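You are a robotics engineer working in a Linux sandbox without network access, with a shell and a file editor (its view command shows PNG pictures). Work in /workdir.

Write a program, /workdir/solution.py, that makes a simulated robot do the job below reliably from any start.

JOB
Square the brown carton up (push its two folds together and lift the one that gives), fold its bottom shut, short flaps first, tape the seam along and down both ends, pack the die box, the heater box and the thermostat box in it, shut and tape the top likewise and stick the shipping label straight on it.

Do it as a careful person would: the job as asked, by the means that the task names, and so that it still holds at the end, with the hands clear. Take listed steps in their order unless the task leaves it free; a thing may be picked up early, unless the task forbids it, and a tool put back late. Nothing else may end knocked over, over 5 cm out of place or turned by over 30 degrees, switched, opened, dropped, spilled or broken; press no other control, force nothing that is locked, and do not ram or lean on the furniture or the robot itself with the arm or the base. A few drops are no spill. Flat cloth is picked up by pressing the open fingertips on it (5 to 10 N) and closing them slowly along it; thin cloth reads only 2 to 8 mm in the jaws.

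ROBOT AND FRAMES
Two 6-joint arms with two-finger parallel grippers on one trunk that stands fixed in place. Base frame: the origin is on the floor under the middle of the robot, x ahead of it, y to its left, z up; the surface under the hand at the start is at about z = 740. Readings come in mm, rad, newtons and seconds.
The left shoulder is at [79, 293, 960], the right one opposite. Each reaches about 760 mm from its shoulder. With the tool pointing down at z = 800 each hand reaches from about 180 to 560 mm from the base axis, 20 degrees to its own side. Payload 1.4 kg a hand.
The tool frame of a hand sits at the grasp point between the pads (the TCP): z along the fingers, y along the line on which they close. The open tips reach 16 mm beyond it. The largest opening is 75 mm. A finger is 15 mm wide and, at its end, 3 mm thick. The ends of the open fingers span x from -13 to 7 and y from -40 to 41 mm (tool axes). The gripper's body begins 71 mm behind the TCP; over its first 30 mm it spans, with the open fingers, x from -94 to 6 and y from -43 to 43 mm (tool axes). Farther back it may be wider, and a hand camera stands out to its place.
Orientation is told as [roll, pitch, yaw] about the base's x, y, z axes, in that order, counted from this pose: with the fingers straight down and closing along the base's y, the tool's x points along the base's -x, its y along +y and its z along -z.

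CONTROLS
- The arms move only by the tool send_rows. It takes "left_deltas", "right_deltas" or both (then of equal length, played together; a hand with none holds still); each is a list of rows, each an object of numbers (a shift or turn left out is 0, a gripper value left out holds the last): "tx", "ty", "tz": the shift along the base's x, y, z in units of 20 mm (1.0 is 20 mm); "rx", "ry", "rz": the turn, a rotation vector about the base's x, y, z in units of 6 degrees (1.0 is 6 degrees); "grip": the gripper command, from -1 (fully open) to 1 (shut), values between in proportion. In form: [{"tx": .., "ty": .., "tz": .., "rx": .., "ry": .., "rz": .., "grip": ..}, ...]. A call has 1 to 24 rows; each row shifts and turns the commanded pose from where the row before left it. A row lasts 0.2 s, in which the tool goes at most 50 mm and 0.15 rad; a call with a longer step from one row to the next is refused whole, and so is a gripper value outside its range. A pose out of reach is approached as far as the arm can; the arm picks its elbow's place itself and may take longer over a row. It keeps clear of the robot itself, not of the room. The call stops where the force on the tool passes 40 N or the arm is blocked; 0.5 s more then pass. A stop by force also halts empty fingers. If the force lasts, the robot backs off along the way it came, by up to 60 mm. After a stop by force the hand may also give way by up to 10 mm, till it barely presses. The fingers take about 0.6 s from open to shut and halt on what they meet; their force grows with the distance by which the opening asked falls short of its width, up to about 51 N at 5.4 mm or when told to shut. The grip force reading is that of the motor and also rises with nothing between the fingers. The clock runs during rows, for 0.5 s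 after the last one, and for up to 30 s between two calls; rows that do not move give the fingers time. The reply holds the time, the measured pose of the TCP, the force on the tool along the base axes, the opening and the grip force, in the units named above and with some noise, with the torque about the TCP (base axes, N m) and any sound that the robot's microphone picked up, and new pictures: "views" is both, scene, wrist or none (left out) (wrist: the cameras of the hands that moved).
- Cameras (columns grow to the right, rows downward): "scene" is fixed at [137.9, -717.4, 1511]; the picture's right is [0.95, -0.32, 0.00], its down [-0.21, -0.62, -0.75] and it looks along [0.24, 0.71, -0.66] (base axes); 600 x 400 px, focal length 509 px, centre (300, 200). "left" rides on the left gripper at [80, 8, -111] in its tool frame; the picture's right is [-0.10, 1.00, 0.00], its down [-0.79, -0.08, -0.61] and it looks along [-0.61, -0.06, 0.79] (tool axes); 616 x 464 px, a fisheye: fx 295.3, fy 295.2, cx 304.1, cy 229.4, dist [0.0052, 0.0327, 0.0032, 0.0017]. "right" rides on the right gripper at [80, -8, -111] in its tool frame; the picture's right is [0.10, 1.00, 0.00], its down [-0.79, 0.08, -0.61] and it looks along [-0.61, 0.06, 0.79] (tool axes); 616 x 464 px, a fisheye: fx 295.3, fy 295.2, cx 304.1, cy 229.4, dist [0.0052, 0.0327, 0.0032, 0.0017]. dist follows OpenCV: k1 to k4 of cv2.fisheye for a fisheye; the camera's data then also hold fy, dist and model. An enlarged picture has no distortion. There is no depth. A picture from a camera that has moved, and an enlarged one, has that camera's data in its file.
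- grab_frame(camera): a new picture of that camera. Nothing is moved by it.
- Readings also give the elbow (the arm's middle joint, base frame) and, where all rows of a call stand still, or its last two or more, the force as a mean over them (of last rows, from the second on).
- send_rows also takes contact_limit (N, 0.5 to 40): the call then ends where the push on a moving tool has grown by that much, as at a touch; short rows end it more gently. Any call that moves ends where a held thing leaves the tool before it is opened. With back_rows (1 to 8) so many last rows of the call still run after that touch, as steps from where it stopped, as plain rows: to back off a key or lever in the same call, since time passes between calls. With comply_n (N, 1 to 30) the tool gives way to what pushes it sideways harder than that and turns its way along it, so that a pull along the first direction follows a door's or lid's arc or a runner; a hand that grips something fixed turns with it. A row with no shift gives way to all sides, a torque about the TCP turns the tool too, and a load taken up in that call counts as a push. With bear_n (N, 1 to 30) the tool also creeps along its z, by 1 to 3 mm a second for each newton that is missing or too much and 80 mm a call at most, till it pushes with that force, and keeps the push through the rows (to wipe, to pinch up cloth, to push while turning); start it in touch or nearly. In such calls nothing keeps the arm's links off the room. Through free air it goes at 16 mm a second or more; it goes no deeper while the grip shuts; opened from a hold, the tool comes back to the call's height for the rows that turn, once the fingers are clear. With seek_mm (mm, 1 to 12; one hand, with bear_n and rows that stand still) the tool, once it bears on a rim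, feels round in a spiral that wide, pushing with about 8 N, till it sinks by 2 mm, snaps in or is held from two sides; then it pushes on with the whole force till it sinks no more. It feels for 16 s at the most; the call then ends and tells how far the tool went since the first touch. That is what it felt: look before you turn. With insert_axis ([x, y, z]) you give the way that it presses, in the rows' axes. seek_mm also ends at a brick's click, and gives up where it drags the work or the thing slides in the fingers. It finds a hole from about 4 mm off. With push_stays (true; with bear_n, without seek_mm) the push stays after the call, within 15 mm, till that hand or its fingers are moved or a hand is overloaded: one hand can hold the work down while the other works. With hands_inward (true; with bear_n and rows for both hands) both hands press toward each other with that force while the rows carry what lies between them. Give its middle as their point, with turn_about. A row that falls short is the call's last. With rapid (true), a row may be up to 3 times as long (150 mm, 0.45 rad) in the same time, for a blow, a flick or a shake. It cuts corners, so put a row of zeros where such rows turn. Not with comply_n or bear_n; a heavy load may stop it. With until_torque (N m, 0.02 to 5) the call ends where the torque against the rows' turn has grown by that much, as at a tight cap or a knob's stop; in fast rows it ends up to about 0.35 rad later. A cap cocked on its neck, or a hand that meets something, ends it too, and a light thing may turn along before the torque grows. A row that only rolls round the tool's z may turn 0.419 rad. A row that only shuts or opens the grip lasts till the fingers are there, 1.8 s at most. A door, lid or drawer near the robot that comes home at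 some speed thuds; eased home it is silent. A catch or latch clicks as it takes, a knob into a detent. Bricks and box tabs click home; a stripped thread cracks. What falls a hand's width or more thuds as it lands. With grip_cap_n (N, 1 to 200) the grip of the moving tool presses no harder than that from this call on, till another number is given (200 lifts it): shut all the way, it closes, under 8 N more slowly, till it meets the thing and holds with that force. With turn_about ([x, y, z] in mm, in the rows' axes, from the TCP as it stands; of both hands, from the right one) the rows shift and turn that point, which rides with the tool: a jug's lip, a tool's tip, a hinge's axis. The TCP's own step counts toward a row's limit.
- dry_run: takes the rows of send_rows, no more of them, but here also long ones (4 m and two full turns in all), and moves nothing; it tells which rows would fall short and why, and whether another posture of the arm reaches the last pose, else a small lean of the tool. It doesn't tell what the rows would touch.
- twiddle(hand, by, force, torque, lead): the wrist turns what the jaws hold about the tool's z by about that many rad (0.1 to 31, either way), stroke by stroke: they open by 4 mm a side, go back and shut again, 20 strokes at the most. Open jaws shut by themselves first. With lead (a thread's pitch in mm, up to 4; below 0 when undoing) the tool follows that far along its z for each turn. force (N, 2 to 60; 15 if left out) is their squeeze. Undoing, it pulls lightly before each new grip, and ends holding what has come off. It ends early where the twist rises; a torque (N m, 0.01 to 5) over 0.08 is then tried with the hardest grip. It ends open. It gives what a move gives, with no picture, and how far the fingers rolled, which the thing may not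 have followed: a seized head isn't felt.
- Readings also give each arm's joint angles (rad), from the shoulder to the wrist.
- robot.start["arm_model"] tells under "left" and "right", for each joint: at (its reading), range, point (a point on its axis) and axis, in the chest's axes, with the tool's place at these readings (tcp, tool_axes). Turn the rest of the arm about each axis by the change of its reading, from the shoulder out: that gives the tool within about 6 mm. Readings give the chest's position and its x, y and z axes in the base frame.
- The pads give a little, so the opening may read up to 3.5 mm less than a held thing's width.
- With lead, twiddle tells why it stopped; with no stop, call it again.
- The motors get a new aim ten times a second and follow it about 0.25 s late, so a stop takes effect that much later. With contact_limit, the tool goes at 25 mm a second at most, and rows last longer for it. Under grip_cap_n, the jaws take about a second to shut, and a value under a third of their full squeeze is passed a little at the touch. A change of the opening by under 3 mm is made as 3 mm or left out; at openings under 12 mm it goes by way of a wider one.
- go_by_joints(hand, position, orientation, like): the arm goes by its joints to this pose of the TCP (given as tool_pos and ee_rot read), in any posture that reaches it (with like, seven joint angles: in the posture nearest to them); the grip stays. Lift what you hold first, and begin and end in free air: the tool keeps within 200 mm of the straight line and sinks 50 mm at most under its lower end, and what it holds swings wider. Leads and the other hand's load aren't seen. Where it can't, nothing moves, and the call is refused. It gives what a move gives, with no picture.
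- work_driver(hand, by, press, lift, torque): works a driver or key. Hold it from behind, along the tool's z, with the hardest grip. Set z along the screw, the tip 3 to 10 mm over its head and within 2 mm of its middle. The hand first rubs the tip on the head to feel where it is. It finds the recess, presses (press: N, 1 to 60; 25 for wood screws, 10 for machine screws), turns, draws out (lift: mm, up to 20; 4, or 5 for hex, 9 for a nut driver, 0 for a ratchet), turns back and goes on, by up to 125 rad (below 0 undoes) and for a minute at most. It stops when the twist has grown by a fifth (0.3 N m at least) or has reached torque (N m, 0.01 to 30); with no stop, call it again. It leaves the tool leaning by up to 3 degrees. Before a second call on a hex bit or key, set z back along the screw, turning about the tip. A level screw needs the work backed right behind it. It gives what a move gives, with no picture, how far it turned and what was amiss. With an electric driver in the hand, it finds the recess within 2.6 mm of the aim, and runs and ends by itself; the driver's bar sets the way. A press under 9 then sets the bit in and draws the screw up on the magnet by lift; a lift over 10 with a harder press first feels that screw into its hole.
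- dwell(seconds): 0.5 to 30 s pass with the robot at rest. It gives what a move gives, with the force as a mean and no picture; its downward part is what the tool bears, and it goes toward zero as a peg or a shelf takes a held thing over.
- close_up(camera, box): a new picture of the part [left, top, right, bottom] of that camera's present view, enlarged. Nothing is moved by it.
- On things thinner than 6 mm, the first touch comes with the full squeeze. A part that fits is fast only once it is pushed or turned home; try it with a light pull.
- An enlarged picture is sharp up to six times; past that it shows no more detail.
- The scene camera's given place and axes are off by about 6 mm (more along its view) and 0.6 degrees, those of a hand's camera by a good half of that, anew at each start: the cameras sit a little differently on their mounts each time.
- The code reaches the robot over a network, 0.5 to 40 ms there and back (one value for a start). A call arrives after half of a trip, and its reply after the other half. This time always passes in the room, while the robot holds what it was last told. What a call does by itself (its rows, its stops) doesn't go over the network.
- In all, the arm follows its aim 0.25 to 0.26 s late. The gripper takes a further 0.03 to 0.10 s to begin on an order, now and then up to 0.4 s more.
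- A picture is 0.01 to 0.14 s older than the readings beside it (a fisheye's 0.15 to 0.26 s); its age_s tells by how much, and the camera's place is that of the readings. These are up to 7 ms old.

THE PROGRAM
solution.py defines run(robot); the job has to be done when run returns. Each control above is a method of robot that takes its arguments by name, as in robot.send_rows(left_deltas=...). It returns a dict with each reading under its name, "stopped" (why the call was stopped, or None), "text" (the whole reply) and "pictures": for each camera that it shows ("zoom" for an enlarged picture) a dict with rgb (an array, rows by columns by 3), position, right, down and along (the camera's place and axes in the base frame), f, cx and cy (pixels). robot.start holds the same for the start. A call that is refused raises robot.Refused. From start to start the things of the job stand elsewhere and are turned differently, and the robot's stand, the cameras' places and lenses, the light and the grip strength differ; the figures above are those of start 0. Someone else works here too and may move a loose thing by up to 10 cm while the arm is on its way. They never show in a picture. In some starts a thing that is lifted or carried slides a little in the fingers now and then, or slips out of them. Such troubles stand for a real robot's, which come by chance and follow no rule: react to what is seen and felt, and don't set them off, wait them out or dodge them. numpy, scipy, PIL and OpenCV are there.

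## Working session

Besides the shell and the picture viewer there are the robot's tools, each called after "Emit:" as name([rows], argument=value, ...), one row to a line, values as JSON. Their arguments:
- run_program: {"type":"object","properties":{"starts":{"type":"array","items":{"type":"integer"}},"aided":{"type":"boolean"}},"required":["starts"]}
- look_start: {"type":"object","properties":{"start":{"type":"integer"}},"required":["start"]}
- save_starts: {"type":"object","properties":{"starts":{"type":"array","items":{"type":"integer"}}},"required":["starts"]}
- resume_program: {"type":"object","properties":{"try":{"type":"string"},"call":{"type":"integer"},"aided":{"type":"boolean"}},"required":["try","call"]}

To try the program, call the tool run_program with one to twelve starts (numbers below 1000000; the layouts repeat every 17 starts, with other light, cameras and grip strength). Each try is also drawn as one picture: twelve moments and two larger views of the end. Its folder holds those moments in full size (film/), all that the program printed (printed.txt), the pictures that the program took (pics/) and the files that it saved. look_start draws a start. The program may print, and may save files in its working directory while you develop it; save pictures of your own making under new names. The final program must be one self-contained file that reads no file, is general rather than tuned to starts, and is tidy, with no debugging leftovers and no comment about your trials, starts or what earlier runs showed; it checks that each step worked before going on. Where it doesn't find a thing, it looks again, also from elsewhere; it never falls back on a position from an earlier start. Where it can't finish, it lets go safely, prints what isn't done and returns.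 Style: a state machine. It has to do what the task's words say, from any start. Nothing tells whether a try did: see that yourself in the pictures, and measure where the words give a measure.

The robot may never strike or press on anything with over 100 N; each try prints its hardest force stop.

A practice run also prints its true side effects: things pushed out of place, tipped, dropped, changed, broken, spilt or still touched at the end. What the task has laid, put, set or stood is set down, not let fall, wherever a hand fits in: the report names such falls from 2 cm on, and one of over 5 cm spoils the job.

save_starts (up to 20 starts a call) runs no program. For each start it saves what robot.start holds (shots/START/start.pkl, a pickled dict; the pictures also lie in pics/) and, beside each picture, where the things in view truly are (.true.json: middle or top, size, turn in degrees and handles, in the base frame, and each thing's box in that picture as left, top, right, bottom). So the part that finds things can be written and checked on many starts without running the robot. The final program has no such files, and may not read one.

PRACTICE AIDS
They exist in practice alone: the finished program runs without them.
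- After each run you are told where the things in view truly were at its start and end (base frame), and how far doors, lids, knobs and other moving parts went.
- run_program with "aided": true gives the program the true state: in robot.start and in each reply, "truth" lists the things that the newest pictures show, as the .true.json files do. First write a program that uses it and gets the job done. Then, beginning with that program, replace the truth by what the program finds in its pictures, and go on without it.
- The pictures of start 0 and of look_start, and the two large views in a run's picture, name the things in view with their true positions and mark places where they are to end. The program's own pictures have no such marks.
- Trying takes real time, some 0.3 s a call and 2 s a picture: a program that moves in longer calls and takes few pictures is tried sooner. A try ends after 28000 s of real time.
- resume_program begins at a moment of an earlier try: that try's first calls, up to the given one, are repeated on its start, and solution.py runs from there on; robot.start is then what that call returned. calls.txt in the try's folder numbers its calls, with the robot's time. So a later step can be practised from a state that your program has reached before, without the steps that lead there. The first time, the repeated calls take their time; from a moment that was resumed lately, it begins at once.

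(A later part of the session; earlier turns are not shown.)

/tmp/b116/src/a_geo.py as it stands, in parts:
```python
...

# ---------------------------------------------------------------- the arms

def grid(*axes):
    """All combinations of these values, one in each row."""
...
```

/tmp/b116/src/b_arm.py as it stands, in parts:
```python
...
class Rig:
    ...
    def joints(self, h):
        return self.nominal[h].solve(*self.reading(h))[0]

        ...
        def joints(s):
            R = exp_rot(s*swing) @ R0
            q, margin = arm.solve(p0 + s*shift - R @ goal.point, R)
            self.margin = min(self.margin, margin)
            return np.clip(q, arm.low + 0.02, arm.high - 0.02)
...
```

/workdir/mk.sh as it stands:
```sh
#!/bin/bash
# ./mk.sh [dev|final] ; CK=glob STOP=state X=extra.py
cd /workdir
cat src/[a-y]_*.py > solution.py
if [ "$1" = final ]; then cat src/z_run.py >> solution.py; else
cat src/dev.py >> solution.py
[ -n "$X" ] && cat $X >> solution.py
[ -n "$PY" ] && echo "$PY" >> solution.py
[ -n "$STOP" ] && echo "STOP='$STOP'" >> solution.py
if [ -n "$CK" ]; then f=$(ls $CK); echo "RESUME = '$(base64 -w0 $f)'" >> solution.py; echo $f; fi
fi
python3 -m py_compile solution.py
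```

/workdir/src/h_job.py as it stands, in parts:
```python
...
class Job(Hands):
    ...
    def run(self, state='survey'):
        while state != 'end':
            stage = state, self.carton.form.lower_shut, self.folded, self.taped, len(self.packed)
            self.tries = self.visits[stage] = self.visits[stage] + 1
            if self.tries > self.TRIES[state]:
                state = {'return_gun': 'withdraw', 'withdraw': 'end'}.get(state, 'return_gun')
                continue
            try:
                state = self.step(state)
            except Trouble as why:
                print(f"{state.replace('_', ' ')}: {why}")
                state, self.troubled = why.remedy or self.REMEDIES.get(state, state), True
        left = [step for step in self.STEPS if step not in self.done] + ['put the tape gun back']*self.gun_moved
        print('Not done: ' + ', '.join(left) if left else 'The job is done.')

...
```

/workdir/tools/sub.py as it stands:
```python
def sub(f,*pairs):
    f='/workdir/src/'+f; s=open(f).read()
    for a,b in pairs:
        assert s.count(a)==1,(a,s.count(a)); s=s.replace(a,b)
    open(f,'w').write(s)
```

```bash
cd /workdir; tar czf bak/src_117.tgz src; sed -n 260,767p src/h_job.py | cut -c1-170 | head -c 29000
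```

```text
        self.keep_free = np.vstack([self.sweep(states, sides), self.squaring_room(self.flat_place), self.packing_room()])

    def packing_room(self):
        return np.vstack([self.working_room(self.bench), self.working_room(self.packing_place)])

    def rate_packing(self, name, xs, **changes):
        """How well a box in these states can be taken when its turn has come, and the carton stands ready."""
        places, R = np.column_stack([xs[:, :2], np.full(len(xs), TABLE)]), turns(xs[:, 2])
        gone = dict.fromkeys(self.order[:self.order.index(name) + 1])
        with self.space.supposing(changes | gone | {'carton': bulk(V(*self.packing_place, PACKING), (216, 156, 176))}):
            return np.max([np.min([self.space.rate(LEFT, places + R @ (grip.at - back*grip.R[:, 2]), R @ grip.R, TCP, gap=grip.opening)
                                   for back in (0, 35, 70)], 0) for grip in packing_grips(name)], 0)

    def spots_for(self, name, keep_free, needed):
        """Free places for a box, the handiest first; it can be taken from there for packing at least as well as needed."""
        xs = grid(range(220, 541, 20), np.arange(60, self.left_end, 20), range(0, 180, 15))
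        R, part = turns(xs[:, 2]), box_forms(name)[0][0]
        places = np.column_stack([xs[:, :2], np.full(len(xs), TABLE)])
        rim = places[:, None] + (part.centre + grid(np.linspace(-1, 1, 6), (-1, 0, 1), (0,))*part.half) @ np.swapaxes(R, 1, 2)
        room = self.space.distance(rim, [name]).min(1)
        keep = (room > 16) & (rim[..., 1].max(1) < self.left_end) & (rim[..., 0].min(1) > np.maximum(210, self.front(xs[:, 1]) - 10))
        xs, R, places, room = xs[keep], R[keep], places[keep], room[keep]
        aside, reach = part.distance((keep_free - places[:, None]) @ R).min(1), self.rate_packing(name, xs)
        worth = (np.clip(reach, -5, 15) + 0.4*np.minimum(room, 50) + np.minimum(aside, 22)
                 - 0.02*np.linalg.norm(places - self.things[name].place, axis=1))
        return [xs[k] for k in np.argsort(-worth) if reach[k] > needed and aside[k] > 8]

    def move_box(self, name, keep_free, needed):
        """Sets a box down at a better place, and flat if it lies on its side; tells whether the hand could get it to one."""
        box, options = self.things[name], []
        _, width, height = 2*box.form[0].half
        grips = [grip for grip in box_grips(box) if width > height or grip.width == width]
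        rates = self.rate_grips(LEFT, name, grips, box.x)
        if rates.max() < 3:
            return self.drag(LEFT, name, V(0, 0, height) + np.outer((0, -0.35, 0.35, -0.7, 0.7), box.form[0].half*EX), grips)

        def tipped(grip, side):
            """The grip in which a box on its side stands on an edge, and falls flat when it is let go."""
            turn = rot(EX, 58*side)
            return grip.moved(side*(turn @ V(0, width/2, 0) + height/2*EY), turn) if width < height else grip
        ways = [(grip, side, rate) for grip, rate in zip(grips, rates) if rate > 3 for side in (1, -1)[:1 + int(width < height)]]
        earlier = self.order[len(self.packed):self.order.index(name)]
        ends, flat = [tipped(grip, side) for grip, side, _ in ways], box_forms(name)[0]
        for spot in self.spots_for(name, keep_free, needed)[:120]:
            found = [(min(rate, end, 15) - grip.cost, grip, side, x) for x in (spot, spot - V(0, 0, 180))
                     for (grip, side, rate), end in zip(ways, self.rate_grips(LEFT, name, ends, x)) if end > 3]
            if found and len(options) < 12:
                worth, *how = max(found, key=lambda option: option[0])
                there = {name: bulk(spot, 2*flat[0].half)}
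                spared = sum(min(5, self.rate_packing(other, self.things[other].x[None], **there)[0]) for other in earlier)
                options.append((worth + spared - 0.3*len(options) + self.space.random.uniform(0, min(3, self.tries - 1)), *how))
            elif found:
                break
        if options:
            _, grip, side, x = max(options, key=lambda option: option[0])
            self.take(LEFT, name, grip)
            self.held[LEFT], box.form = (name, tipped(self.held[LEFT][1], side)), flat
            self.put(LEFT, x)
        return bool(options)

    def take_stock(self):
        for name in self.things:
            self.sight.locate(name)
        return 'make_room' if self.carton.flat else 'square_up'

    def make_room(self):
        """Moves the boxes that lie where the carton has to go."""
        self.choose_places()
        for name in self.order:
            if self.things[name].blocks()[0].distance(self.keep_free).min() < 6:
                self.sight.locate(name)
                if self.move_box(name, self.keep_free, -100):
                    return 'make_room'
        return 'square_up'

    def square_up(self):
        """Opens the carton, unless it shows to be open."""
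        carton = self.carton
        self.sight.locate('carton')
        carton.skews = ()
        if carton.x[3] > 70:
            return 'stand_up'
        if carton.x[3] < 9:
            carton.x[3], carton.doubt[3] = 2, 0
            clear = self.space.distance(self.squaring_room(carton.x[:3]), ['carton']).min() > 14
            if not clear or (np.abs(carton.x[:3] - self.flat_place) > V(30, 25, 7)).any():
                self.shift_carton(self.flat_place, V(12, 8, 5))
        elif self.space.distance(self.squaring_room(carton.x[:3] + V(*(70 - 70*cosd(carton.x[3]))*carton.axes[:2, 0], 0)), ['carton']).min() < 5:
            return self.push_back()
        u = carton.axes[:, 0]
        anchor, hinge = self.touch_folds(u)
        try:
            self.lift_fold(anchor, hinge, u)
            self.overbend(anchor, hinge, u)
        finally:
            carton.x[:2], carton.skews, carton.doubt[3] = (anchor + 103*u)[:2], (85, 58, 30, 2), 12
            self.lose_sight(carton.place + 30*u, (320, 250, 150))
        return 'square_up'

    def push_back(self):
        """Pushes the half open carton by its left fold to where the left hand has room."""
        carton = self.carton
        u = carton.axes[:, 0]
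        start = carton.place - (114 + 70*cosd(carton.x[3]))*u + 2*EZ
        end = start + max(30, (on_table(self.flat_place) - 170*toward(self.flat_place[2]) - start) @ u)*u
        axes = rz(carton.x[2]) @ self.lean(LEFT, (12, 4, -4), [(start + up*EZ, carton.x[2]) for up in (0, 90)], [(end, carton.x[2])])
        self.space.approach(left=Goal(start + 90*EZ, axes, 0))
        self.sight.recheck('carton', LEFT)
        self.rig.move(left=[Goal(start - 4*EZ, push=TOUCH), Goal(start, push=TOUCH), Goal(end, push=2*u), Goal(end - 15*u + 60*EZ)], speed=60)
        carton.x[:2] += (end - start)[:2]
        carton.skews = (carton.x[3],)
        return 'square_up'

    def slanted(self, h, degrees):
        return squaring_axes(self.carton.x, h, degrees)

    def touch_folds(self, u):
        """Plants the left fingers behind the left fold and sets the right ones to the right fold, at just its height.

        Returns where the left ones are, and the crease about which the right ones then swing."""
        rig, carton = self.rig, self.carton
        half, rise = 100 + 70*cosd(carton.x[3]), 140*(sind(carton.x[3]) - sind(2))

        def tips(height, **how):
            return {LEFT: Goal(carton.place - (half + 12)*u + height*EZ, self.slanted(LEFT, -28), 0, **how),
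                    RIGHT: Goal(carton.place + (half + 16)*u + (height + rise)*EZ, self.slanted(RIGHT, 25), 0, **how)}
        self.space.approach(**tips(70))
        self.sight.recheck('carton', *HANDS)
        rig.move(**tips(22), settle=2)
        rig.move(**tips(-7, push=TOUCH), speed=60)
        expect(rig.lag(LEFT)[2] < 16, "the left hand doesn't get down to the table", 'take_stock')
        level = rig.where(RIGHT)[2] + 0.32*rig.force(RIGHT)[2] + self.fold_height if carton.flat else TABLE + rise
        foot, aim = rig.where(LEFT)*FLAT, level
        rig.move(left=Goal(rig.where(LEFT), push=-7*EZ))
        for _ in range(4):
            rig.move(right=Goal(foot + (2*half + 26)*u + aim*EZ), speed=40, settle=0.8)
            rig.move(right=Goal(foot + (2*half - 12)*u + aim*EZ, push=TOUCH), speed=25)
            anchor, start = rig.where(LEFT), rig.where(RIGHT)
            if abs(level - start[2]) < 1.2 or not carton.flat:
                break
            aim += 0.8*(level - start[2])
        return anchor, start - 140*(cosd(carton.x[3])*u + sind(carton.x[3])*EZ)

    def lift_fold(self, anchor, hinge, u):
        """Pushes the folds together and lifts the right one, till the walls are past square."""
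        rig, skew = self.rig, self.carton.x[3]

        def push(angle, force):
            at = hinge + 140*(cosd(angle)*u + sind(angle)*EZ)
            line = unit(at - anchor)
            return (Goal(R=self.slanted(LEFT, -max(28, angle - 60)), push=max(0, force - 4)*line - 7*EZ),
                    Goal(at, self.slanted(RIGHT, 25 + 0.3*min(angle, 40)), push=-force*line))

        def go(*steps):
            for left, right in (push(*step) for step in steps if step[0] >= skew):
                rig.move(left=left, right=right, speed=60)
            return norm(rig.where(RIGHT) - rig.where(LEFT))
        if self.carton.flat:
            for force in (8, 16):
                span = go((skew, force))
                if span < 325:
                    self.fold_height -= 1.8
                    raise Trouble('the fingers slip over the fold')
            if span - go((8, 16), (15, 16), (25, 12)) < 2.5:
                go((12, 12), (skew, 8), (skew, 0))
                self.fold_height += 1.3
                raise Trouble("the carton doesn't open")
        go((25, 5), (40, 4), (55, 2), (70, 2), (85, 2), (100, 2))
        expect(norm(rig.lag(RIGHT)) < 25, "the fold doesn't rise")

    def overbend(self, anchor, hinge, u):
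        """Hooks the right fingers over the raised fold and holds the walls well past square, so that they stay up."""
        rig, corner = self.rig, hinge + 140*(cosd(100)*u + sind(100)*EZ) + 3*(EZ - u)

        def over(at, slant, beyond=20):
            return Goal(at + rot(cross(EZ, u), slant - 17) @ (2*u - beyond*EZ), self.slanted(RIGHT, slant) @ rot(EY, 0.6*slant - 12), push=TOUCH)

        def swing(radius, *angles):
            rig.move(right=[over(corner - 144*EZ + radius*(cosd(a)*u + sind(a)*EZ), -25) for a in angles], speed=60)
        rig.move(right=[over(corner, 20, 8), over(corner - 3*u, 0, 14), over(corner - 12*u - 6*EZ, -25)], speed=40)
        rig.move(left=[Goal(anchor + 12*(EZ - u), push=TOUCH), Goal(anchor + 110*EZ - 90*u, self.slanted(LEFT, -30)),
                       Goal(anchor + 150*EZ - 185*u, self.slanted(LEFT, 0))], speed=100)
        swing(140, 105, 120, 132, 141)
        rig.call('dwell', seconds=20)
        swing(144, 135, 120, 105, 90, 75)
        rig.move(right=Goal(corner + 70*u + 41*EZ))

    def stand_up(self):
        """Stands the lying carton on its far end."""
        carton = self.carton
        self.sight.locate('carton')
        if carton.form.lying:
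            self.roll_carton(38 if carton.form.lower_shut else 33, 33, self.bench, carton.form._replace(lying=False))
            self.sight.locate('carton')
            expect(not carton.form.lying, "the carton doesn't stand")
        carton.forms, carton.doubt[3:] = [], (4, 3, 3, 3, 3)
        self.folded = self.taped = 0
        self.done.add('square the carton up')
        return 'find_box' if carton.form.lower_shut else 'fold_short_flap'

    def fold_short_flap(self):
        self.turn_carton(-90)
        self.fold(self.folded, SHORT_FOLD, 55)
        self.folded += 1
        return 'fold_short_flap' if self.folded < 2 else 'crease_short_flaps'

    def crease_short_flaps(self):
        """Holds both well past flat for a while. Then they stay down, and the long flaps don't catch on their edges."""
        rig, carton = self.rig, self.carton
        self.turn_carton(-90)
        creases = {LEFT if inward[1] < 0 else RIGHT: (crease, inward) for crease, inward in map(carton.crease, (0, 1))}
        axes = {h: rz(heading(inward)) @ self.lean(h, (16, 22), [(crease + 47*inward + z*EZ, heading(inward)) for z in (70, -45)], twists=(0,))
                for h, (crease, inward) in creases.items()}

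        def both(*steps, **how):
            rig.move(**{h: [Goal(crease + d*inward + z*EZ, axes[h], 0, force and -force*EZ) for d, z, force in steps]
                        for h, (crease, inward) in creases.items()}, **how)
        self.space.approach(**{h: Goal(crease + 30*inward + 90*EZ, axes[h], 0) for h, (crease, inward) in creases.items()})
        self.sight.recheck('carton', *HANDS)
        both((30, 60, None), settle=3)
        carton.forms = [carton.form, carton.form.folded(85, 0, 1)]
        both((40, 38, 2), (52, 22, 4), (52, 5, 4), (51, -15, 4), (48, -30, 4), (45, -45, 4), speed=70)
        rig.call('dwell', seconds=25)
        both((52, -10, 3), (52, 20, 1), speed=70)
        both((30, 90, None))
        carton.form, carton.forms = carton.forms[1], []
        return 'fold_long_flap'

    def fold_long_flap(self):
        self.turn_carton(-45)
        self.carton.x[2] = wrap(self.carton.x[2] + 45, 180) - 45
        self.fold(self.folded, LONG_FOLD, 48, 'crease_short_flaps' if self.tries > 1 and self.folded == 2 else None)
        self.folded += 1
        if self.folded < 4:
            return 'fold_long_flap'
        self.done.add('shut the top' if self.carton.form.lower_shut else 'fold the bottom shut')
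        return 'tape_end'

    def tape_end(self):
        """Tapes up the far end and along the seam till past its middle; the left hand holds the flaps down at first."""
        rig, carton = self.rig, self.carton
        yaw = -45 - 180*self.taped
        self.shift_carton(V(*self.bench, yaw))
        self.sight.locate('tape gun')
        expect(self.rate_grips(RIGHT, 'tape gun', [TAPING_GRIP], self.gun.x)[0] > 3 - 2*self.tries, "the tape gun doesn't lie ready")
        self.take(RIGHT, 'tape gun', TAPING_GRIP)
        self.gun_moved = True

        def roller(far, up, push=None, aside=0):
            along, grip = -toward(carton.x[2] + 180*self.taped), self.held[RIGHT][1]
            ahead, back = -cosd(15)*EZ - sind(15)*along, sind(15)*EZ - cosd(15)*along
            return Goal(carton.top + far*along + up*EZ + aside*cross(along, EZ), np.column_stack([ahead, back, cross(ahead, back)]) @ grip.R,
                        push=None if push is None else push[0]*along - push[1]*EZ, point=grip.R.T @ (ROLLER - grip.at))

        def holder(up, push=None):
            along = -toward(carton.x[2] + 180*self.taped)
            return Goal(carton.top + 55*along + up*EZ, frame(-sind(35)*along - cosd(35)*EZ, y=cross(along, EZ)), 70,
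                        None if push is None else -push[0]*along - push[1]*EZ)
        self.space.approach(left=holder(75), right=roller(-150, 55))
        self.sight.recheck('carton', LEFT, 'scene', tolerance=25)
        self.check_grip(RIGHT, TAPE, LEFT)
        along, point = -toward(carton.x[2] + 180*self.taped), roller(0, 0).point
        rig.move(left=holder(50), right=roller(-140, -65), settle=2, speed=100)
        for steps in ((30, 1), (18, 4)), ((9, 6), (2, 8)):
            rig.move(left=[holder(up, (0, force)) for up, force in steps], speed=50)
            rig.steer(LEFT, [EZ])
        top = 2 - self.press(LEFT, -EZ, 13)
        expect(abs(top) < 14, "the long flaps don't go down")
        carton.forms, rig.heard = [carton.form, carton.form._replace(flaps=Form.SHUT)], ''
        rig.move(right=roller(-118, -65, (1, 0)), speed=40)
        wall = -118 + self.press(RIGHT, along, 5, point)
        expect(abs(wall + 116) < 16, "the roller doesn't meet the carton's end")
        for up in (-45, -22, -3):
            rig.move(left=holder(top, (3, 13)), right=roller(wall, up, (5, -1)), speed=30)
            rig.steer(RIGHT, [along], point, 0.3)
            expect(up < -22 or 'rip' in rig.heard, "the tape doesn't take")
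        aside = -4
        rig.move(left=holder(top, (0, 13)), right=[roller(wall, 6, (3, -1)), roller(wall, 18, (0, 0)), roller(wall + 26, 20, None, aside)],
                 speed=40, settle=4)
        rig.move(right=[roller(wall + 27, up, (0.1*force, force), aside) for up, force in ((12, 1), (10, 9))], speed=30)
        for far in (-76, -62, -44, -22, 3, 30):
            rig.move(right=roller(far, 10, (1, 8), aside), speed=35)
            expect(norm(rig.lag(RIGHT, point)) < 32, "the roller doesn't run along the seam")
            aside -= 0.7*(aside + rig.lag(RIGHT, point) @ cross(along, EZ))
            if far == -62:
                rig.move(left=[holder(12, (0, 0)), Goal(holder(25).at + 70*along), Goal(holder(60).at + 130*along)], speed=120)
        rig.move(right=[roller(30, 12, (0, 0), aside), roller(25, 40), roller(-40, 110)], speed=100)
        self.put(RIGHT, self.gun_place)
        return 'check_tape'

    def check_tape(self):
        carton = self.carton
        self.stand_aside(*HANDS)
        view, out = self.sight.locate('carton'), toward(carton.x[2] + 180*self.taped)
        seam = [carton.top + far*out + side*cross(EZ, out) for far in range(-5, 101, 5) for side in (-12, 12)]
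        expect(self.sight.shows(view, 'orange', np.array(seam)) > 0.9, "the tape isn't on the seam", 'tape_end')
        self.taped += 1
        carton.form, carton.forms = carton.form._replace(flaps=Form.SHUT), []
        if self.taped < 2:
            return 'tape_end'
        self.done.add('tape the top' if carton.form.lower_shut else 'tape the bottom')
        return 'peel_label' if carton.form.lower_shut else 'tip_over'

    def tip_over(self):
        """Lays the carton on its side, with the taped bottom away from the robot."""
        carton = self.carton
        self.sight.locate('carton')
        if not carton.form.lower_shut:
            self.turn_carton(-90)
            self.roll_carton(45, 116, self.bench, Form(True, True, Form.OPEN), Form(False, True, Form.OPEN))
            self.sight.locate('carton')
            expect(carton.form.lower_shut, "the carton doesn't lie down")
        carton.forms = []
        return 'stand_up'

    def lane(self, name):
        """Where a box goes in the carton, as a function of the way along, aside and up, and of the hand's lean: its origin and axes."""
        along = toward(wrap(self.carton.x[2] - 45, 180) + 45)
        outward, along = cross(along, EZ), LANES[name][0]*along
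        return lambda a, w, up, lean: (self.carton.place + a*along + w*outward + (8 + up)*EZ, rot(cross(outward, EZ), lean) @ rz(heading(along)))

    def find_box(self):
        """Looks for the next box, and at first or after a mishap also for what lies round it."""
        if len(self.packed) == len(self.order):
            self.done.add('pack the boxes')
            return 'fold_short_flap'
        carton, (name, *others) = self.carton, self.order[len(self.packed):]
        box = self.things[name]
        self.sight.locate('carton')
        for other in ['label feeder', *others]*(self.tries > 1 or not self.packed):
            self.sight.seek(other, [LEFT])
        if not self.sight.seek(name, [LEFT]) or (np.abs((box.place - carton.place) @ carton.axes)[:2] < carton.reach()).all():
            expect(box.forms and self.tries > 2, f"can't find the {name}")
            print(f'The {name} slipped out on its way and lies nowhere on the table: it is taken to be in the carton.')
            self.packed.append(name)
            del self.space.things[name]
            return 'find_box'
        _, width, height = box.form[0].half
        return 'pack' if width > height and self.rate_packing(name, box.x[None])[0] > 3 else 'ready_box'

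    def ready_box(self):
        """Lays the next box so that it can be taken for packing; if need be the carton makes way for that, or another box goes first."""
        name = self.order[len(self.packed)]
        if not self.move_box(name, self.packing_room(), 5):
            self.turn_carton(-90, self.bench - V(0, 45))
            if not self.move_box(name, self.packing_room(), 5):
                self.order.append(self.order.pop(len(self.packed)))
        return 'find_box'

    def pack(self):
        """Packs the next box: the long ones side by side at one end, the small one at the other."""
        rig, name = self.rig, self.order[len(self.packed)]
        box = self.things[name]
        self.turn_carton(PACKING, self.packing_place)
        self.stand_aside(RIGHT)
        grip, worth = self.best_grip(LEFT, name, packing_grips(name), box.x)
        expect(worth > -50 or self.rate_grips(LEFT, name, [grip], box.x)[0] > -3, f'no way to take the {name}', 'ready_box')
        self.take(LEFT, name, grip)
        _, a, w, lean = LANES[name]

        def goal(*where, **how):
            origin, axes = self.lane(name)(*where)
            axes = axes @ rz(180*(grip.R[0, 0] < 0))
            return Goal(origin + axes @ grip.at, axes @ grip.R, point=TCP, **how)

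        def midway(up, **how):
            """As upright as the arm allows, with the hand midway between the long flaps."""
            slant = high - (182 - up)/14
            return goal(a - 15, min(1.4*slant, 22) + aside, up, slant, **how)
        grip, aside = self.held[LEFT][1], 0
        for high in range(10, 41, 3):
            if self.space.rate(LEFT, midway(182).at, midway(182).R, TCP) > 10:
                break
        self.space.approach(left=midway(182))
        self.sight.recheck('carton', LEFT, 'scene', tolerance=25)
        self.feel_grip(LEFT)
        way = []
        for _ in range(3):
            rig.move(left=midway(182), settle=3)
            if self.lower(LEFT, [midway(up, push=TOUCH) for up in (125, 103, 86, 70)]) < 10:
                way = [goal(a, w, 50, lean), midway(70)]
                rig.move(left=way[0], speed=100, settle=3)
                if self.lower(LEFT, [goal(a, w, up, lean, push=TOUCH) for up in (33, 22, 13)]) < (12 if self.tries < 4 else 40):
                    self.packed.append(name)
                    self.let_go(LEFT, grip.width + 7)
                break
            aside += math.copysign(8, rig.lag(LEFT) @ toward(PACKING + 90))
        rig.move(left=[*way, midway(182)], speed=120)
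        expect(name in self.packed, f"the {name} doesn't go in")
        return 'find_box'

    def pinch(self, pitch, back, up=0, **how):
        """The jaws at the label's free end on the feeder."""
        feeder = self.things['label feeder']
        along = feeder.axes[:, 1]
        return Goal(feeder.place - (47 + back)*along + (75 + up)*EZ, jaws(along, pitch, *self.label_hold), **how)

    def label_place(self):
        """The middle of the label on the carton, beside the seam as on the leaflet, and the way along it."""
        along = toward(wrap(self.carton.x[2] + 75, 180) - 75)
        return self.carton.top + 27*cross(along, EZ), along

    def laying(self, slope, back=0, up=0, off=0, **how):
        """The jaws while the label's far end lies on the carton, and the rest of it slopes up to them."""
        middle, along = self.label_place()
        return Goal(middle + off + (57 - back)*along - 101*(cosd(slope)*along - sind(slope)*EZ) + up*EZ, jaws(along, 32, *self.label_hold), **how)

    def plan_label(self):
        """Chooses how the jaws hold the label; returns their pitch at the feeder, and the carton's heading."""
        def rate(goal, *ways):
            at, R = map(np.array, zip(*((goal(*way).at, goal(*way).R) for way in ways)))
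            return min(15, self.space.rate(LEFT, at, R, gap=26, touching=['carton', 'label feeder']).min())
        carton, before, options = self.carton, self.carton.x.copy(), []
        for self.label_hold in map(tuple, grid((1, -1), range(-36, 37, 12))):
            taken, pitch = max((rate(self.pinch, (pitch, 0), (pitch, 40), (pitch, 0, 130)) - 0.3*abs(pitch - 30), pitch) for pitch in range(20, 49, 4))
            for yaw in (-90, -78, -66, -54):
                carton.x[:3] = *self.bench, yaw
                laid = rate(self.laying, (46, 0, 35), (8,), (8, 110, 70))
                options.append((min(taken, laid) + 0.2*(taken + laid) - 0.2*abs(self.label_hold[1]) - 0.02*abs(yaw + 90), self.label_hold, pitch, yaw))
        carton.x, (_, self.label_hold, pitch, yaw) = before, max(options)
        return pitch, yaw

    def peel_label(self):
        """Turns the carton so that the label can be laid on it, and peels the label off by its free end."""
        rig = self.rig
        rig.arm[LEFT].held = np.zeros((0, 4))
        self.sight.locate('label feeder')
        pitch, yaw = self.plan_label()
        self.turn_carton(yaw)
        self.stand_aside(RIGHT)
        self.space.approach(left=self.pinch(pitch, 40, gap=26))
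        self.sight.recheck('label feeder', LEFT, 'scene')
        rig.move(left=self.pinch(pitch, 28), settle=2)
        rig.move(left=self.pinch(pitch, 0), speed=50, settle=2)
        rig.move(left=Goal(gap=0, push=TOUCH), hold=4, cap=200)
        rig.move(left=[self.pinch(pitch, 0, up) for up in (75, 130)], speed=50)
        sheet = np.array([(x, y, z) for x in (-24, 24) for z in (30, 65, 95) for y in (-0.3*z, 0, 0.3*z)])
        rig.arm[LEFT].held = np.column_stack([TIP + sheet @ rot(EY, self.label_hold[1]), np.full(len(sheet), 16)])
        return 'lay_label'

    def lay_label(self):
        """Lays the label on from its far end; the right hand pins it while the left one comes off the glue, and presses it on."""
        rig = self.rig
        self.sight.locate('carton')
        self.space.approach(left=self.laying(46, 0, 35))
        self.sight.recheck('carton', 'scene', LEFT, tolerance=25)
        rig.move(left=self.laying(46, 0, 20), settle=2)
        off = self.check_peel()
        middle, along = self.label_place()
        axes = rz(heading(-along)) @ self.lean(RIGHT, (24, 32), [(middle + far*along + up*EZ, heading(-along)) for far in (36, -38) for up in (0, 60)])

        def dab(far):
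            rig.move(right=Goal(middle + far*along + 20*EZ, axes, 0))
            rig.move(right=[Goal(middle + far*along, push=-force*EZ) for force in (1, 8)], speed=40, hold=2)
        rig.arm[LEFT].held = np.zeros((0, 4))
        try:
            rig.move(left=[self.laying(slope, off=off) for slope in (44, 35, 25, 15, 10)], speed=40)
            self.space.approach(right=Goal(middle + 36*along + 60*EZ, axes, 0))
            dab(36)
        finally:
            rig.move(left=Goal(gap=22, push=TOUCH), hold=3)
        rig.move(left=[self.laying(8, back, off=off, push=TOUCH) for back in (4, 50)], speed=25)
        rig.move(left=self.laying(8, 110, 70), speed=100)
        for far in (36, 0, -40):
            if far < 36:
                dab(far)
            rig.move(right=Goal(middle + far*along + 20*EZ), speed=80)
        return 'check_label'

    def check_peel(self):
        """Looks whether the label hangs from the jaws; returns by how much they must go aside for it to come to its place."""
        _, along = self.label_place()
        across, down = cross(along, EZ), cosd(45)*along - sind(45)*EZ
        middle = self.rig.where(LEFT) + 47*down
        seen = self.sight.check_hold(LEFT, LABEL, middle, np.column_stack([across, down, cross(across, down)]), (6, 2, 5, 8, 4, 1.5), 'scene')
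        if seen is not None:
            return (middle - seen[0]) @ across*across
        feeder = self.things['label feeder']
        spots = feeder.place + grid((-30, -25, 25, 30), range(-10, 50, 10), (75,)) @ feeder.axes.T
        expect(self.sight.shows(self.sight.take('scene', spots), 'white', spots) < 0.4, "the label hasn't come off", 'peel_label')
        return 0*across

    def check_label(self):
        self.stand_aside(*HANDS)
        view = self.sight.locate('carton')
        middle, along = self.label_place()
        label = Thing([part.placed((middle[2] - TABLE)*EZ, rz(-90)) for part in LABEL])
        label.x = V(*middle[:2], heading(along))
        seen = self.sight.measure(view, label)
        expect(seen is not None, "the label doesn't lie flat on the carton", 'lay_label')
        if abs(seen[2] - label.x[2]) < 6:
            self.done.add('stick the label on straight')
        return 'return_gun'

    def return_gun(self):
        if self.gun_moved:
            self.find_gun()
            if not self.bring_gun(self.gun_home):
                return 'return_gun'
        self.gun_moved = False
        return 'withdraw'

    def withdraw(self):
        """Takes the hands clear of everything."""
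        self.stand_aside(*HANDS)
        self.rig.move(**{h: Goal(gap=75) for h in HANDS}, hold=3, cap=200)
        return 'end'
```

```bash
cd /workdir; sed -n 656,770p src/h_job.py; cat src/z_run.py; ls src; head -c 600 src/a_geo.py
```

```text
    def label_place(self):
        """The middle of the label on the carton, beside the seam as on the leaflet, and the way along it."""
        along = toward(wrap(self.carton.x[2] + 75, 180) - 75)
        return self.carton.top + 27*cross(along, EZ), along

    def laying(self, slope, back=0, up=0, off=0, **how):
        """The jaws while the label's far end lies on the carton, and the rest of it slopes up to them."""
        middle, along = self.label_place()
        return Goal(middle + off + (57 - back)*along - 101*(cosd(slope)*along - sind(slope)*EZ) + up*EZ, jaws(along, 32, *self.label_hold), **how)

    def plan_label(self):
        """Chooses how the jaws hold the label; returns their pitch at the feeder, and the carton's heading."""
        def rate(goal, *ways):
            at, R = map(np.array, zip(*((goal(*way).at, goal(*way).R) for way in ways)))
            return min(15, self.space.rate(LEFT, at, R, gap=26, touching=['carton', 'label feeder']).min())
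        carton, before, options = self.carton, self.carton.x.copy(), []
        for self.label_hold in map(tuple, grid((1, -1), range(-36, 37, 12))):
            taken, pitch = max((rate(self.pinch, (pitch, 0), (pitch, 40), (pitch, 0, 130)) - 0.3*abs(pitch - 30), pitch) for pitch in range(20, 49, 4))
            for yaw in (-90, -78, -66, -54):
                carton.x[:3] = *self.bench, yaw
                laid = rate(self.laying, (46, 0, 35), (8,), (8, 110, 70))
                options.append((min(taken, laid) + 0.2*(taken + laid) - 0.2*abs(self.label_hold[1]) - 0.02*abs(yaw + 90), self.label_hold, pitch, yaw))
        carton.x, (_, self.label_hold, pitch, yaw) = before, max(options)
        return pitch, yaw

    def peel_label(self):
        """Turns the carton so that the label can be laid on it, and peels the label off by its free end."""
        rig = self.rig
        rig.arm[LEFT].held = np.zeros((0, 4))
        self.sight.locate('label feeder')
        pitch, yaw = self.plan_label()
        self.turn_carton(yaw)
        self.stand_aside(RIGHT)
        self.space.approach(left=self.pinch(pitch, 40, gap=26))
        self.sight.recheck('label feeder', LEFT, 'scene')
        rig.move(left=self.pinch(pitch, 28), settle=2)
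        rig.move(left=self.pinch(pitch, 0), speed=50, settle=2)
        rig.move(left=Goal(gap=0, push=TOUCH), hold=4, cap=200)
        rig.move(left=[self.pinch(pitch, 0, up) for up in (75, 130)], speed=50)
        sheet = np.array([(x, y, z) for x in (-24, 24) for z in (30, 65, 95) for y in (-0.3*z, 0, 0.3*z)])
        rig.arm[LEFT].held = np.column_stack([TIP + sheet @ rot(EY, self.label_hold[1]), np.full(len(sheet), 16)])
        return 'lay_label'

    def lay_label(self):
        """Lays the label on from its far end; the right hand pins it while the left one comes off the glue, and presses it on."""
        rig = self.rig
        self.sight.locate('carton')
        self.space.approach(left=self.laying(46, 0, 35))
        self.sight.recheck('carton', 'scene', LEFT, tolerance=25)
        rig.move(left=self.laying(46, 0, 20), settle=2)
        off = self.check_peel()
        middle, along = self.label_place()
        axes = rz(heading(-along)) @ self.lean(RIGHT, (24, 32), [(middle + far*along + up*EZ, heading(-along)) for far in (36, -38) for up in (0, 60)])

        def dab(far):
            rig.move(right=Goal(middle + far*along + 20*EZ, axes, 0))
            rig.move(right=[Goal(middle + far*along, push=-force*EZ) for force in (1, 8)], speed=40, hold=2)
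        rig.arm[LEFT].held = np.zeros((0, 4))
        try:
            rig.move(left=[self.laying(slope, off=off) for slope in (44, 35, 25, 15, 10)], speed=40)
            self.space.approach(right=Goal(middle + 36*along + 60*EZ, axes, 0))
            dab(36)
        finally:
            rig.move(left=Goal(gap=22, push=TOUCH), hold=3)
        rig.move(left=[self.laying(8, back, off=off, push=TOUCH) for back in (4, 50)], speed=25)
        rig.move(left=self.laying(8, 110, 70), speed=100)
        for far in (36, 0, -40):
            if far < 36:
                dab(far)
            rig.move(right=Goal(middle + far*along + 20*EZ), speed=80)
        return 'check_label'

    def check_peel(self):
        """Looks whether the label hangs from the jaws; returns by how much they must go aside for it to come to its place."""
        _, along = self.label_place()
        across, down = cross(along, EZ), cosd(45)*along - sind(45)*EZ
        middle = self.rig.where(LEFT) + 47*down
        seen = self.sight.check_hold(LEFT, LABEL, middle, np.column_stack([across, down, cross(across, down)]), (6, 2, 5, 8, 4, 1.5), 'scene')
        if seen is not None:
            return (middle - seen[0]) @ across*across
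        feeder = self.things['label feeder']
        spots = feeder.place + grid((-30, -25, 25, 30), range(-10, 50, 10), (75,)) @ feeder.axes.T
        expect(self.sight.shows(self.sight.take('scene', spots), 'white', spots) < 0.4, "the label hasn't come off", 'peel_label')
        return 0*across

    def check_label(self):
        self.stand_aside(*HANDS)
        view = self.sight.locate('carton')
        middle, along = self.label_place()
        label = Thing([part.placed((middle[2] - TABLE)*EZ, rz(-90)) for part in LABEL])
        label.x = V(*middle[:2], heading(along))
        seen = self.sight.measure(view, label)
        expect(seen is not None, "the label doesn't lie flat on the carton", 'lay_label')
        if abs(seen[2] - label.x[2]) < 6:
            self.done.add('stick the label on straight')
        return 'return_gun'

    def return_gun(self):
        if self.gun_moved:
            self.find_gun()
            if not self.bring_gun(self.gun_home):
                return 'return_gun'
        self.gun_moved = False
        return 'withdraw'

    def withdraw(self):
        """Takes the hands clear of everything."""
        self.stand_aside(*HANDS)
        self.rig.move(**{h: Goal(gap=75) for h in HANDS}, hold=3, cap=200)
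        return 'end'
def run(robot):
    Job(Rig(robot)).run()
a_geo.py
b_arm.py
c_things.py
d_space.py
dev.py
e_see.py
f_sight.py
g_skill.py
h_job.py
survey.py
z_run.py
import collections
import contextlib
import math

import cv2
import numpy as np
from scipy.spatial.transform import Rotation

EX, EY, EZ = np.eye(3)
FLAT = np.array([1.0, 1.0, 0.0])
DOWN = np.diag([-1.0, 1.0, -1.0])
HANDS = LEFT, RIGHT = ('left', 'right')
OTHER = {LEFT: RIGHT, RIGHT: LEFT}
TABLE = 740.0
TCP, TIP = np.zeros(3), 16*EZ
TOUCH = np.zeros(3)
CORNERS = np.array([(x, y, z) for x in (-1, 1) for y in (-1, 1) for z in (-1, 1)], float)


class Trouble(Exception):
    """A step did not work; where trying it again won't help, remedy names the state that does."""

    def __init__(self, why,
```

```bash
cd /workdir; python - <<'E'
exec(open('tools/sub.py').read())
sub('a_geo.py',('''import collections
import contextlib''','''"""Squares a flat carton up, tapes its bottom, packs three boxes, tapes its top and labels it.

Job is the state machine. Below it, Hands has the skills, Sight finds things by fitting their shapes to the pictures,
Space plans ways that touch nothing, and Rig moves the soft arms. Lengths are in mm, forces in N and angles in degrees,
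but for those of the joints."""
import collections
import contextlib'''),('''# ---------------------------------------------------------------- the arms

''',''))
s=open('src/b_arm.py').read(); open('src/b_arm.py','w').write('# ---------------------------------------------------------------- the arms\n\n'+s)
sub('h_job.py',('''            except Trouble as why:
                print(f"{state.replace('_', ' ')}: {why}")
                state, self.troubled = why.remedy or self.REMEDIES.get(state, state), True''','''            except (Trouble, ValueError, ArithmeticError, cv2.error) as why:
                print(f"{state.replace('_', ' ')}: {why}")
                state, self.troubled = getattr(why, 'remedy', None) or self.REMEDIES.get(state, state), True'''))
E
./mk.sh final; wc solution.py; grep -n -i -E "start ?[0-9]|trial|debug|truth|open\(|print\(|#" solution.py | cut -c1-170; python -m pyflakes solution.py 2>&1 | head; awk 'length>150' solution.py | wc -l; grep -n -B3 -A3 -- "-------- " solution.py | head -60; tar czf bak/src_118.tgz src; cp solution.py bak/final_118.py
```

```text
  2389  15650 130162 solution.py
118:# ---------------------------------------------------------------- the arms
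421:# ---------------------------------------------------------------- the things
633:# ---------------------------------------------------------------- free space
776:# ---------------------------------------------------------------- seeing
966:                worth, trial = clear*min(1.0, 7*scale/25)/(0.5 + 0.5*scale)**2, np.zeros(size)
968:                    weight = worth/(1 + ((offset - J @ trial)/tolerance)**2)
969:                    trial = np.linalg.solve(np.eye(size) + J.T*weight @ J, J.T @ (weight*offset))
1276:# ---------------------------------------------------------------- the hands' skills
1622:# ---------------------------------------------------------------- the job
1712:                print(f"{state.replace('_', ' ')}: {why}")
1715:        print('Not done: ' + ', '.join(left) if left else 'The job is done.')
2214:            print(f'The {name} slipped out on its way and lies nowhere on the table: it is taken to be in the carton.')
python3.13: No module named pyflakes
4
115-    return Rotation.from_rotvec(np.outer(np.radians(degrees), EZ)).as_matrix()
116-
117-
118:# ---------------------------------------------------------------- the arms
119-
120-class Arm:
121-    """Kinematics of one arm, and what it takes to make its soft joints arrive.
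--
418-                raise Trouble(f"the {' and '.join(rows)} hand was stopped: {reply['stopped'] or 'out of reach'}")
419-
420-
421:# ---------------------------------------------------------------- the things
422-
423-class Block:
424-    """A box, or a cylinder about its third axis; its paint tells how it looks."""
--
630-    return things | {name: Thing(box_forms(name)[0], 180, 0.65, weight=1.5) for name in reversed(BOXES)}
631-
632-
633:# ---------------------------------------------------------------- free space
634-
635-class Space:
636-    """Plans the arms' ways among the things that are known."""
--
773-            cost = np.abs(q - arm.q).max(1) + 12*self.hiding(h, q, eye, points) + 10*near
774-            ends[h] = q[np.argmin(cost + 20*((self.room({h: q}) < 30) | (arm.margin(q) < 8)))]
775-        self.travel(**ends)
776:# ---------------------------------------------------------------- seeing
777-
778-def ramp(value, low, high):
779-    return np.clip((value - low)/(high - low), 0, 1)
--
1273-        return fit
1274-
1275-
1276:# ---------------------------------------------------------------- the hands' skills
1277-
1278-class Grip:
1279-    """How a thing is held: the TCP and the tool's axes in the thing's own axes, the width between the jaws, and its drawbacks."""
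--
1619-        self.rig.realign()
1620-
1621-
1622:# ---------------------------------------------------------------- the job
1623-
1624-def tilted(degrees):
1625-    """Tool axes with x along x and the fingers down, but pointing along x by so much."""
```

```bash
cd /workdir; printf '\n\n' >> src/d_space.py; tail -c 120 src/h_job.py | cat -A | tail -4; awk 'length>150{print FILENAME": "FNR": "length}' src/[a-z]_*.py; ./mk.sh final; tail -8 solution.py; cp solution.py bak/final_118.py
```

```text
elf.stand_aside(*HANDS)$
        self.rig.move(**{h: Goal(gap=75) for h in HANDS}, hold=3, cap=200)$
        return 'end'$
src/g_skill.py: 179: 151
src/h_job.py: 674: 151
src/h_job.py: 678: 151
src/h_job.py: 709: 151

    def withdraw(self):
        """Takes the hands clear of everything."""
        self.stand_aside(*HANDS)
        self.rig.move(**{h: Goal(gap=75) for h in HANDS}, hold=3, cap=200)
        return 'end'
def run(robot):
    Job(Rig(robot)).run()
```

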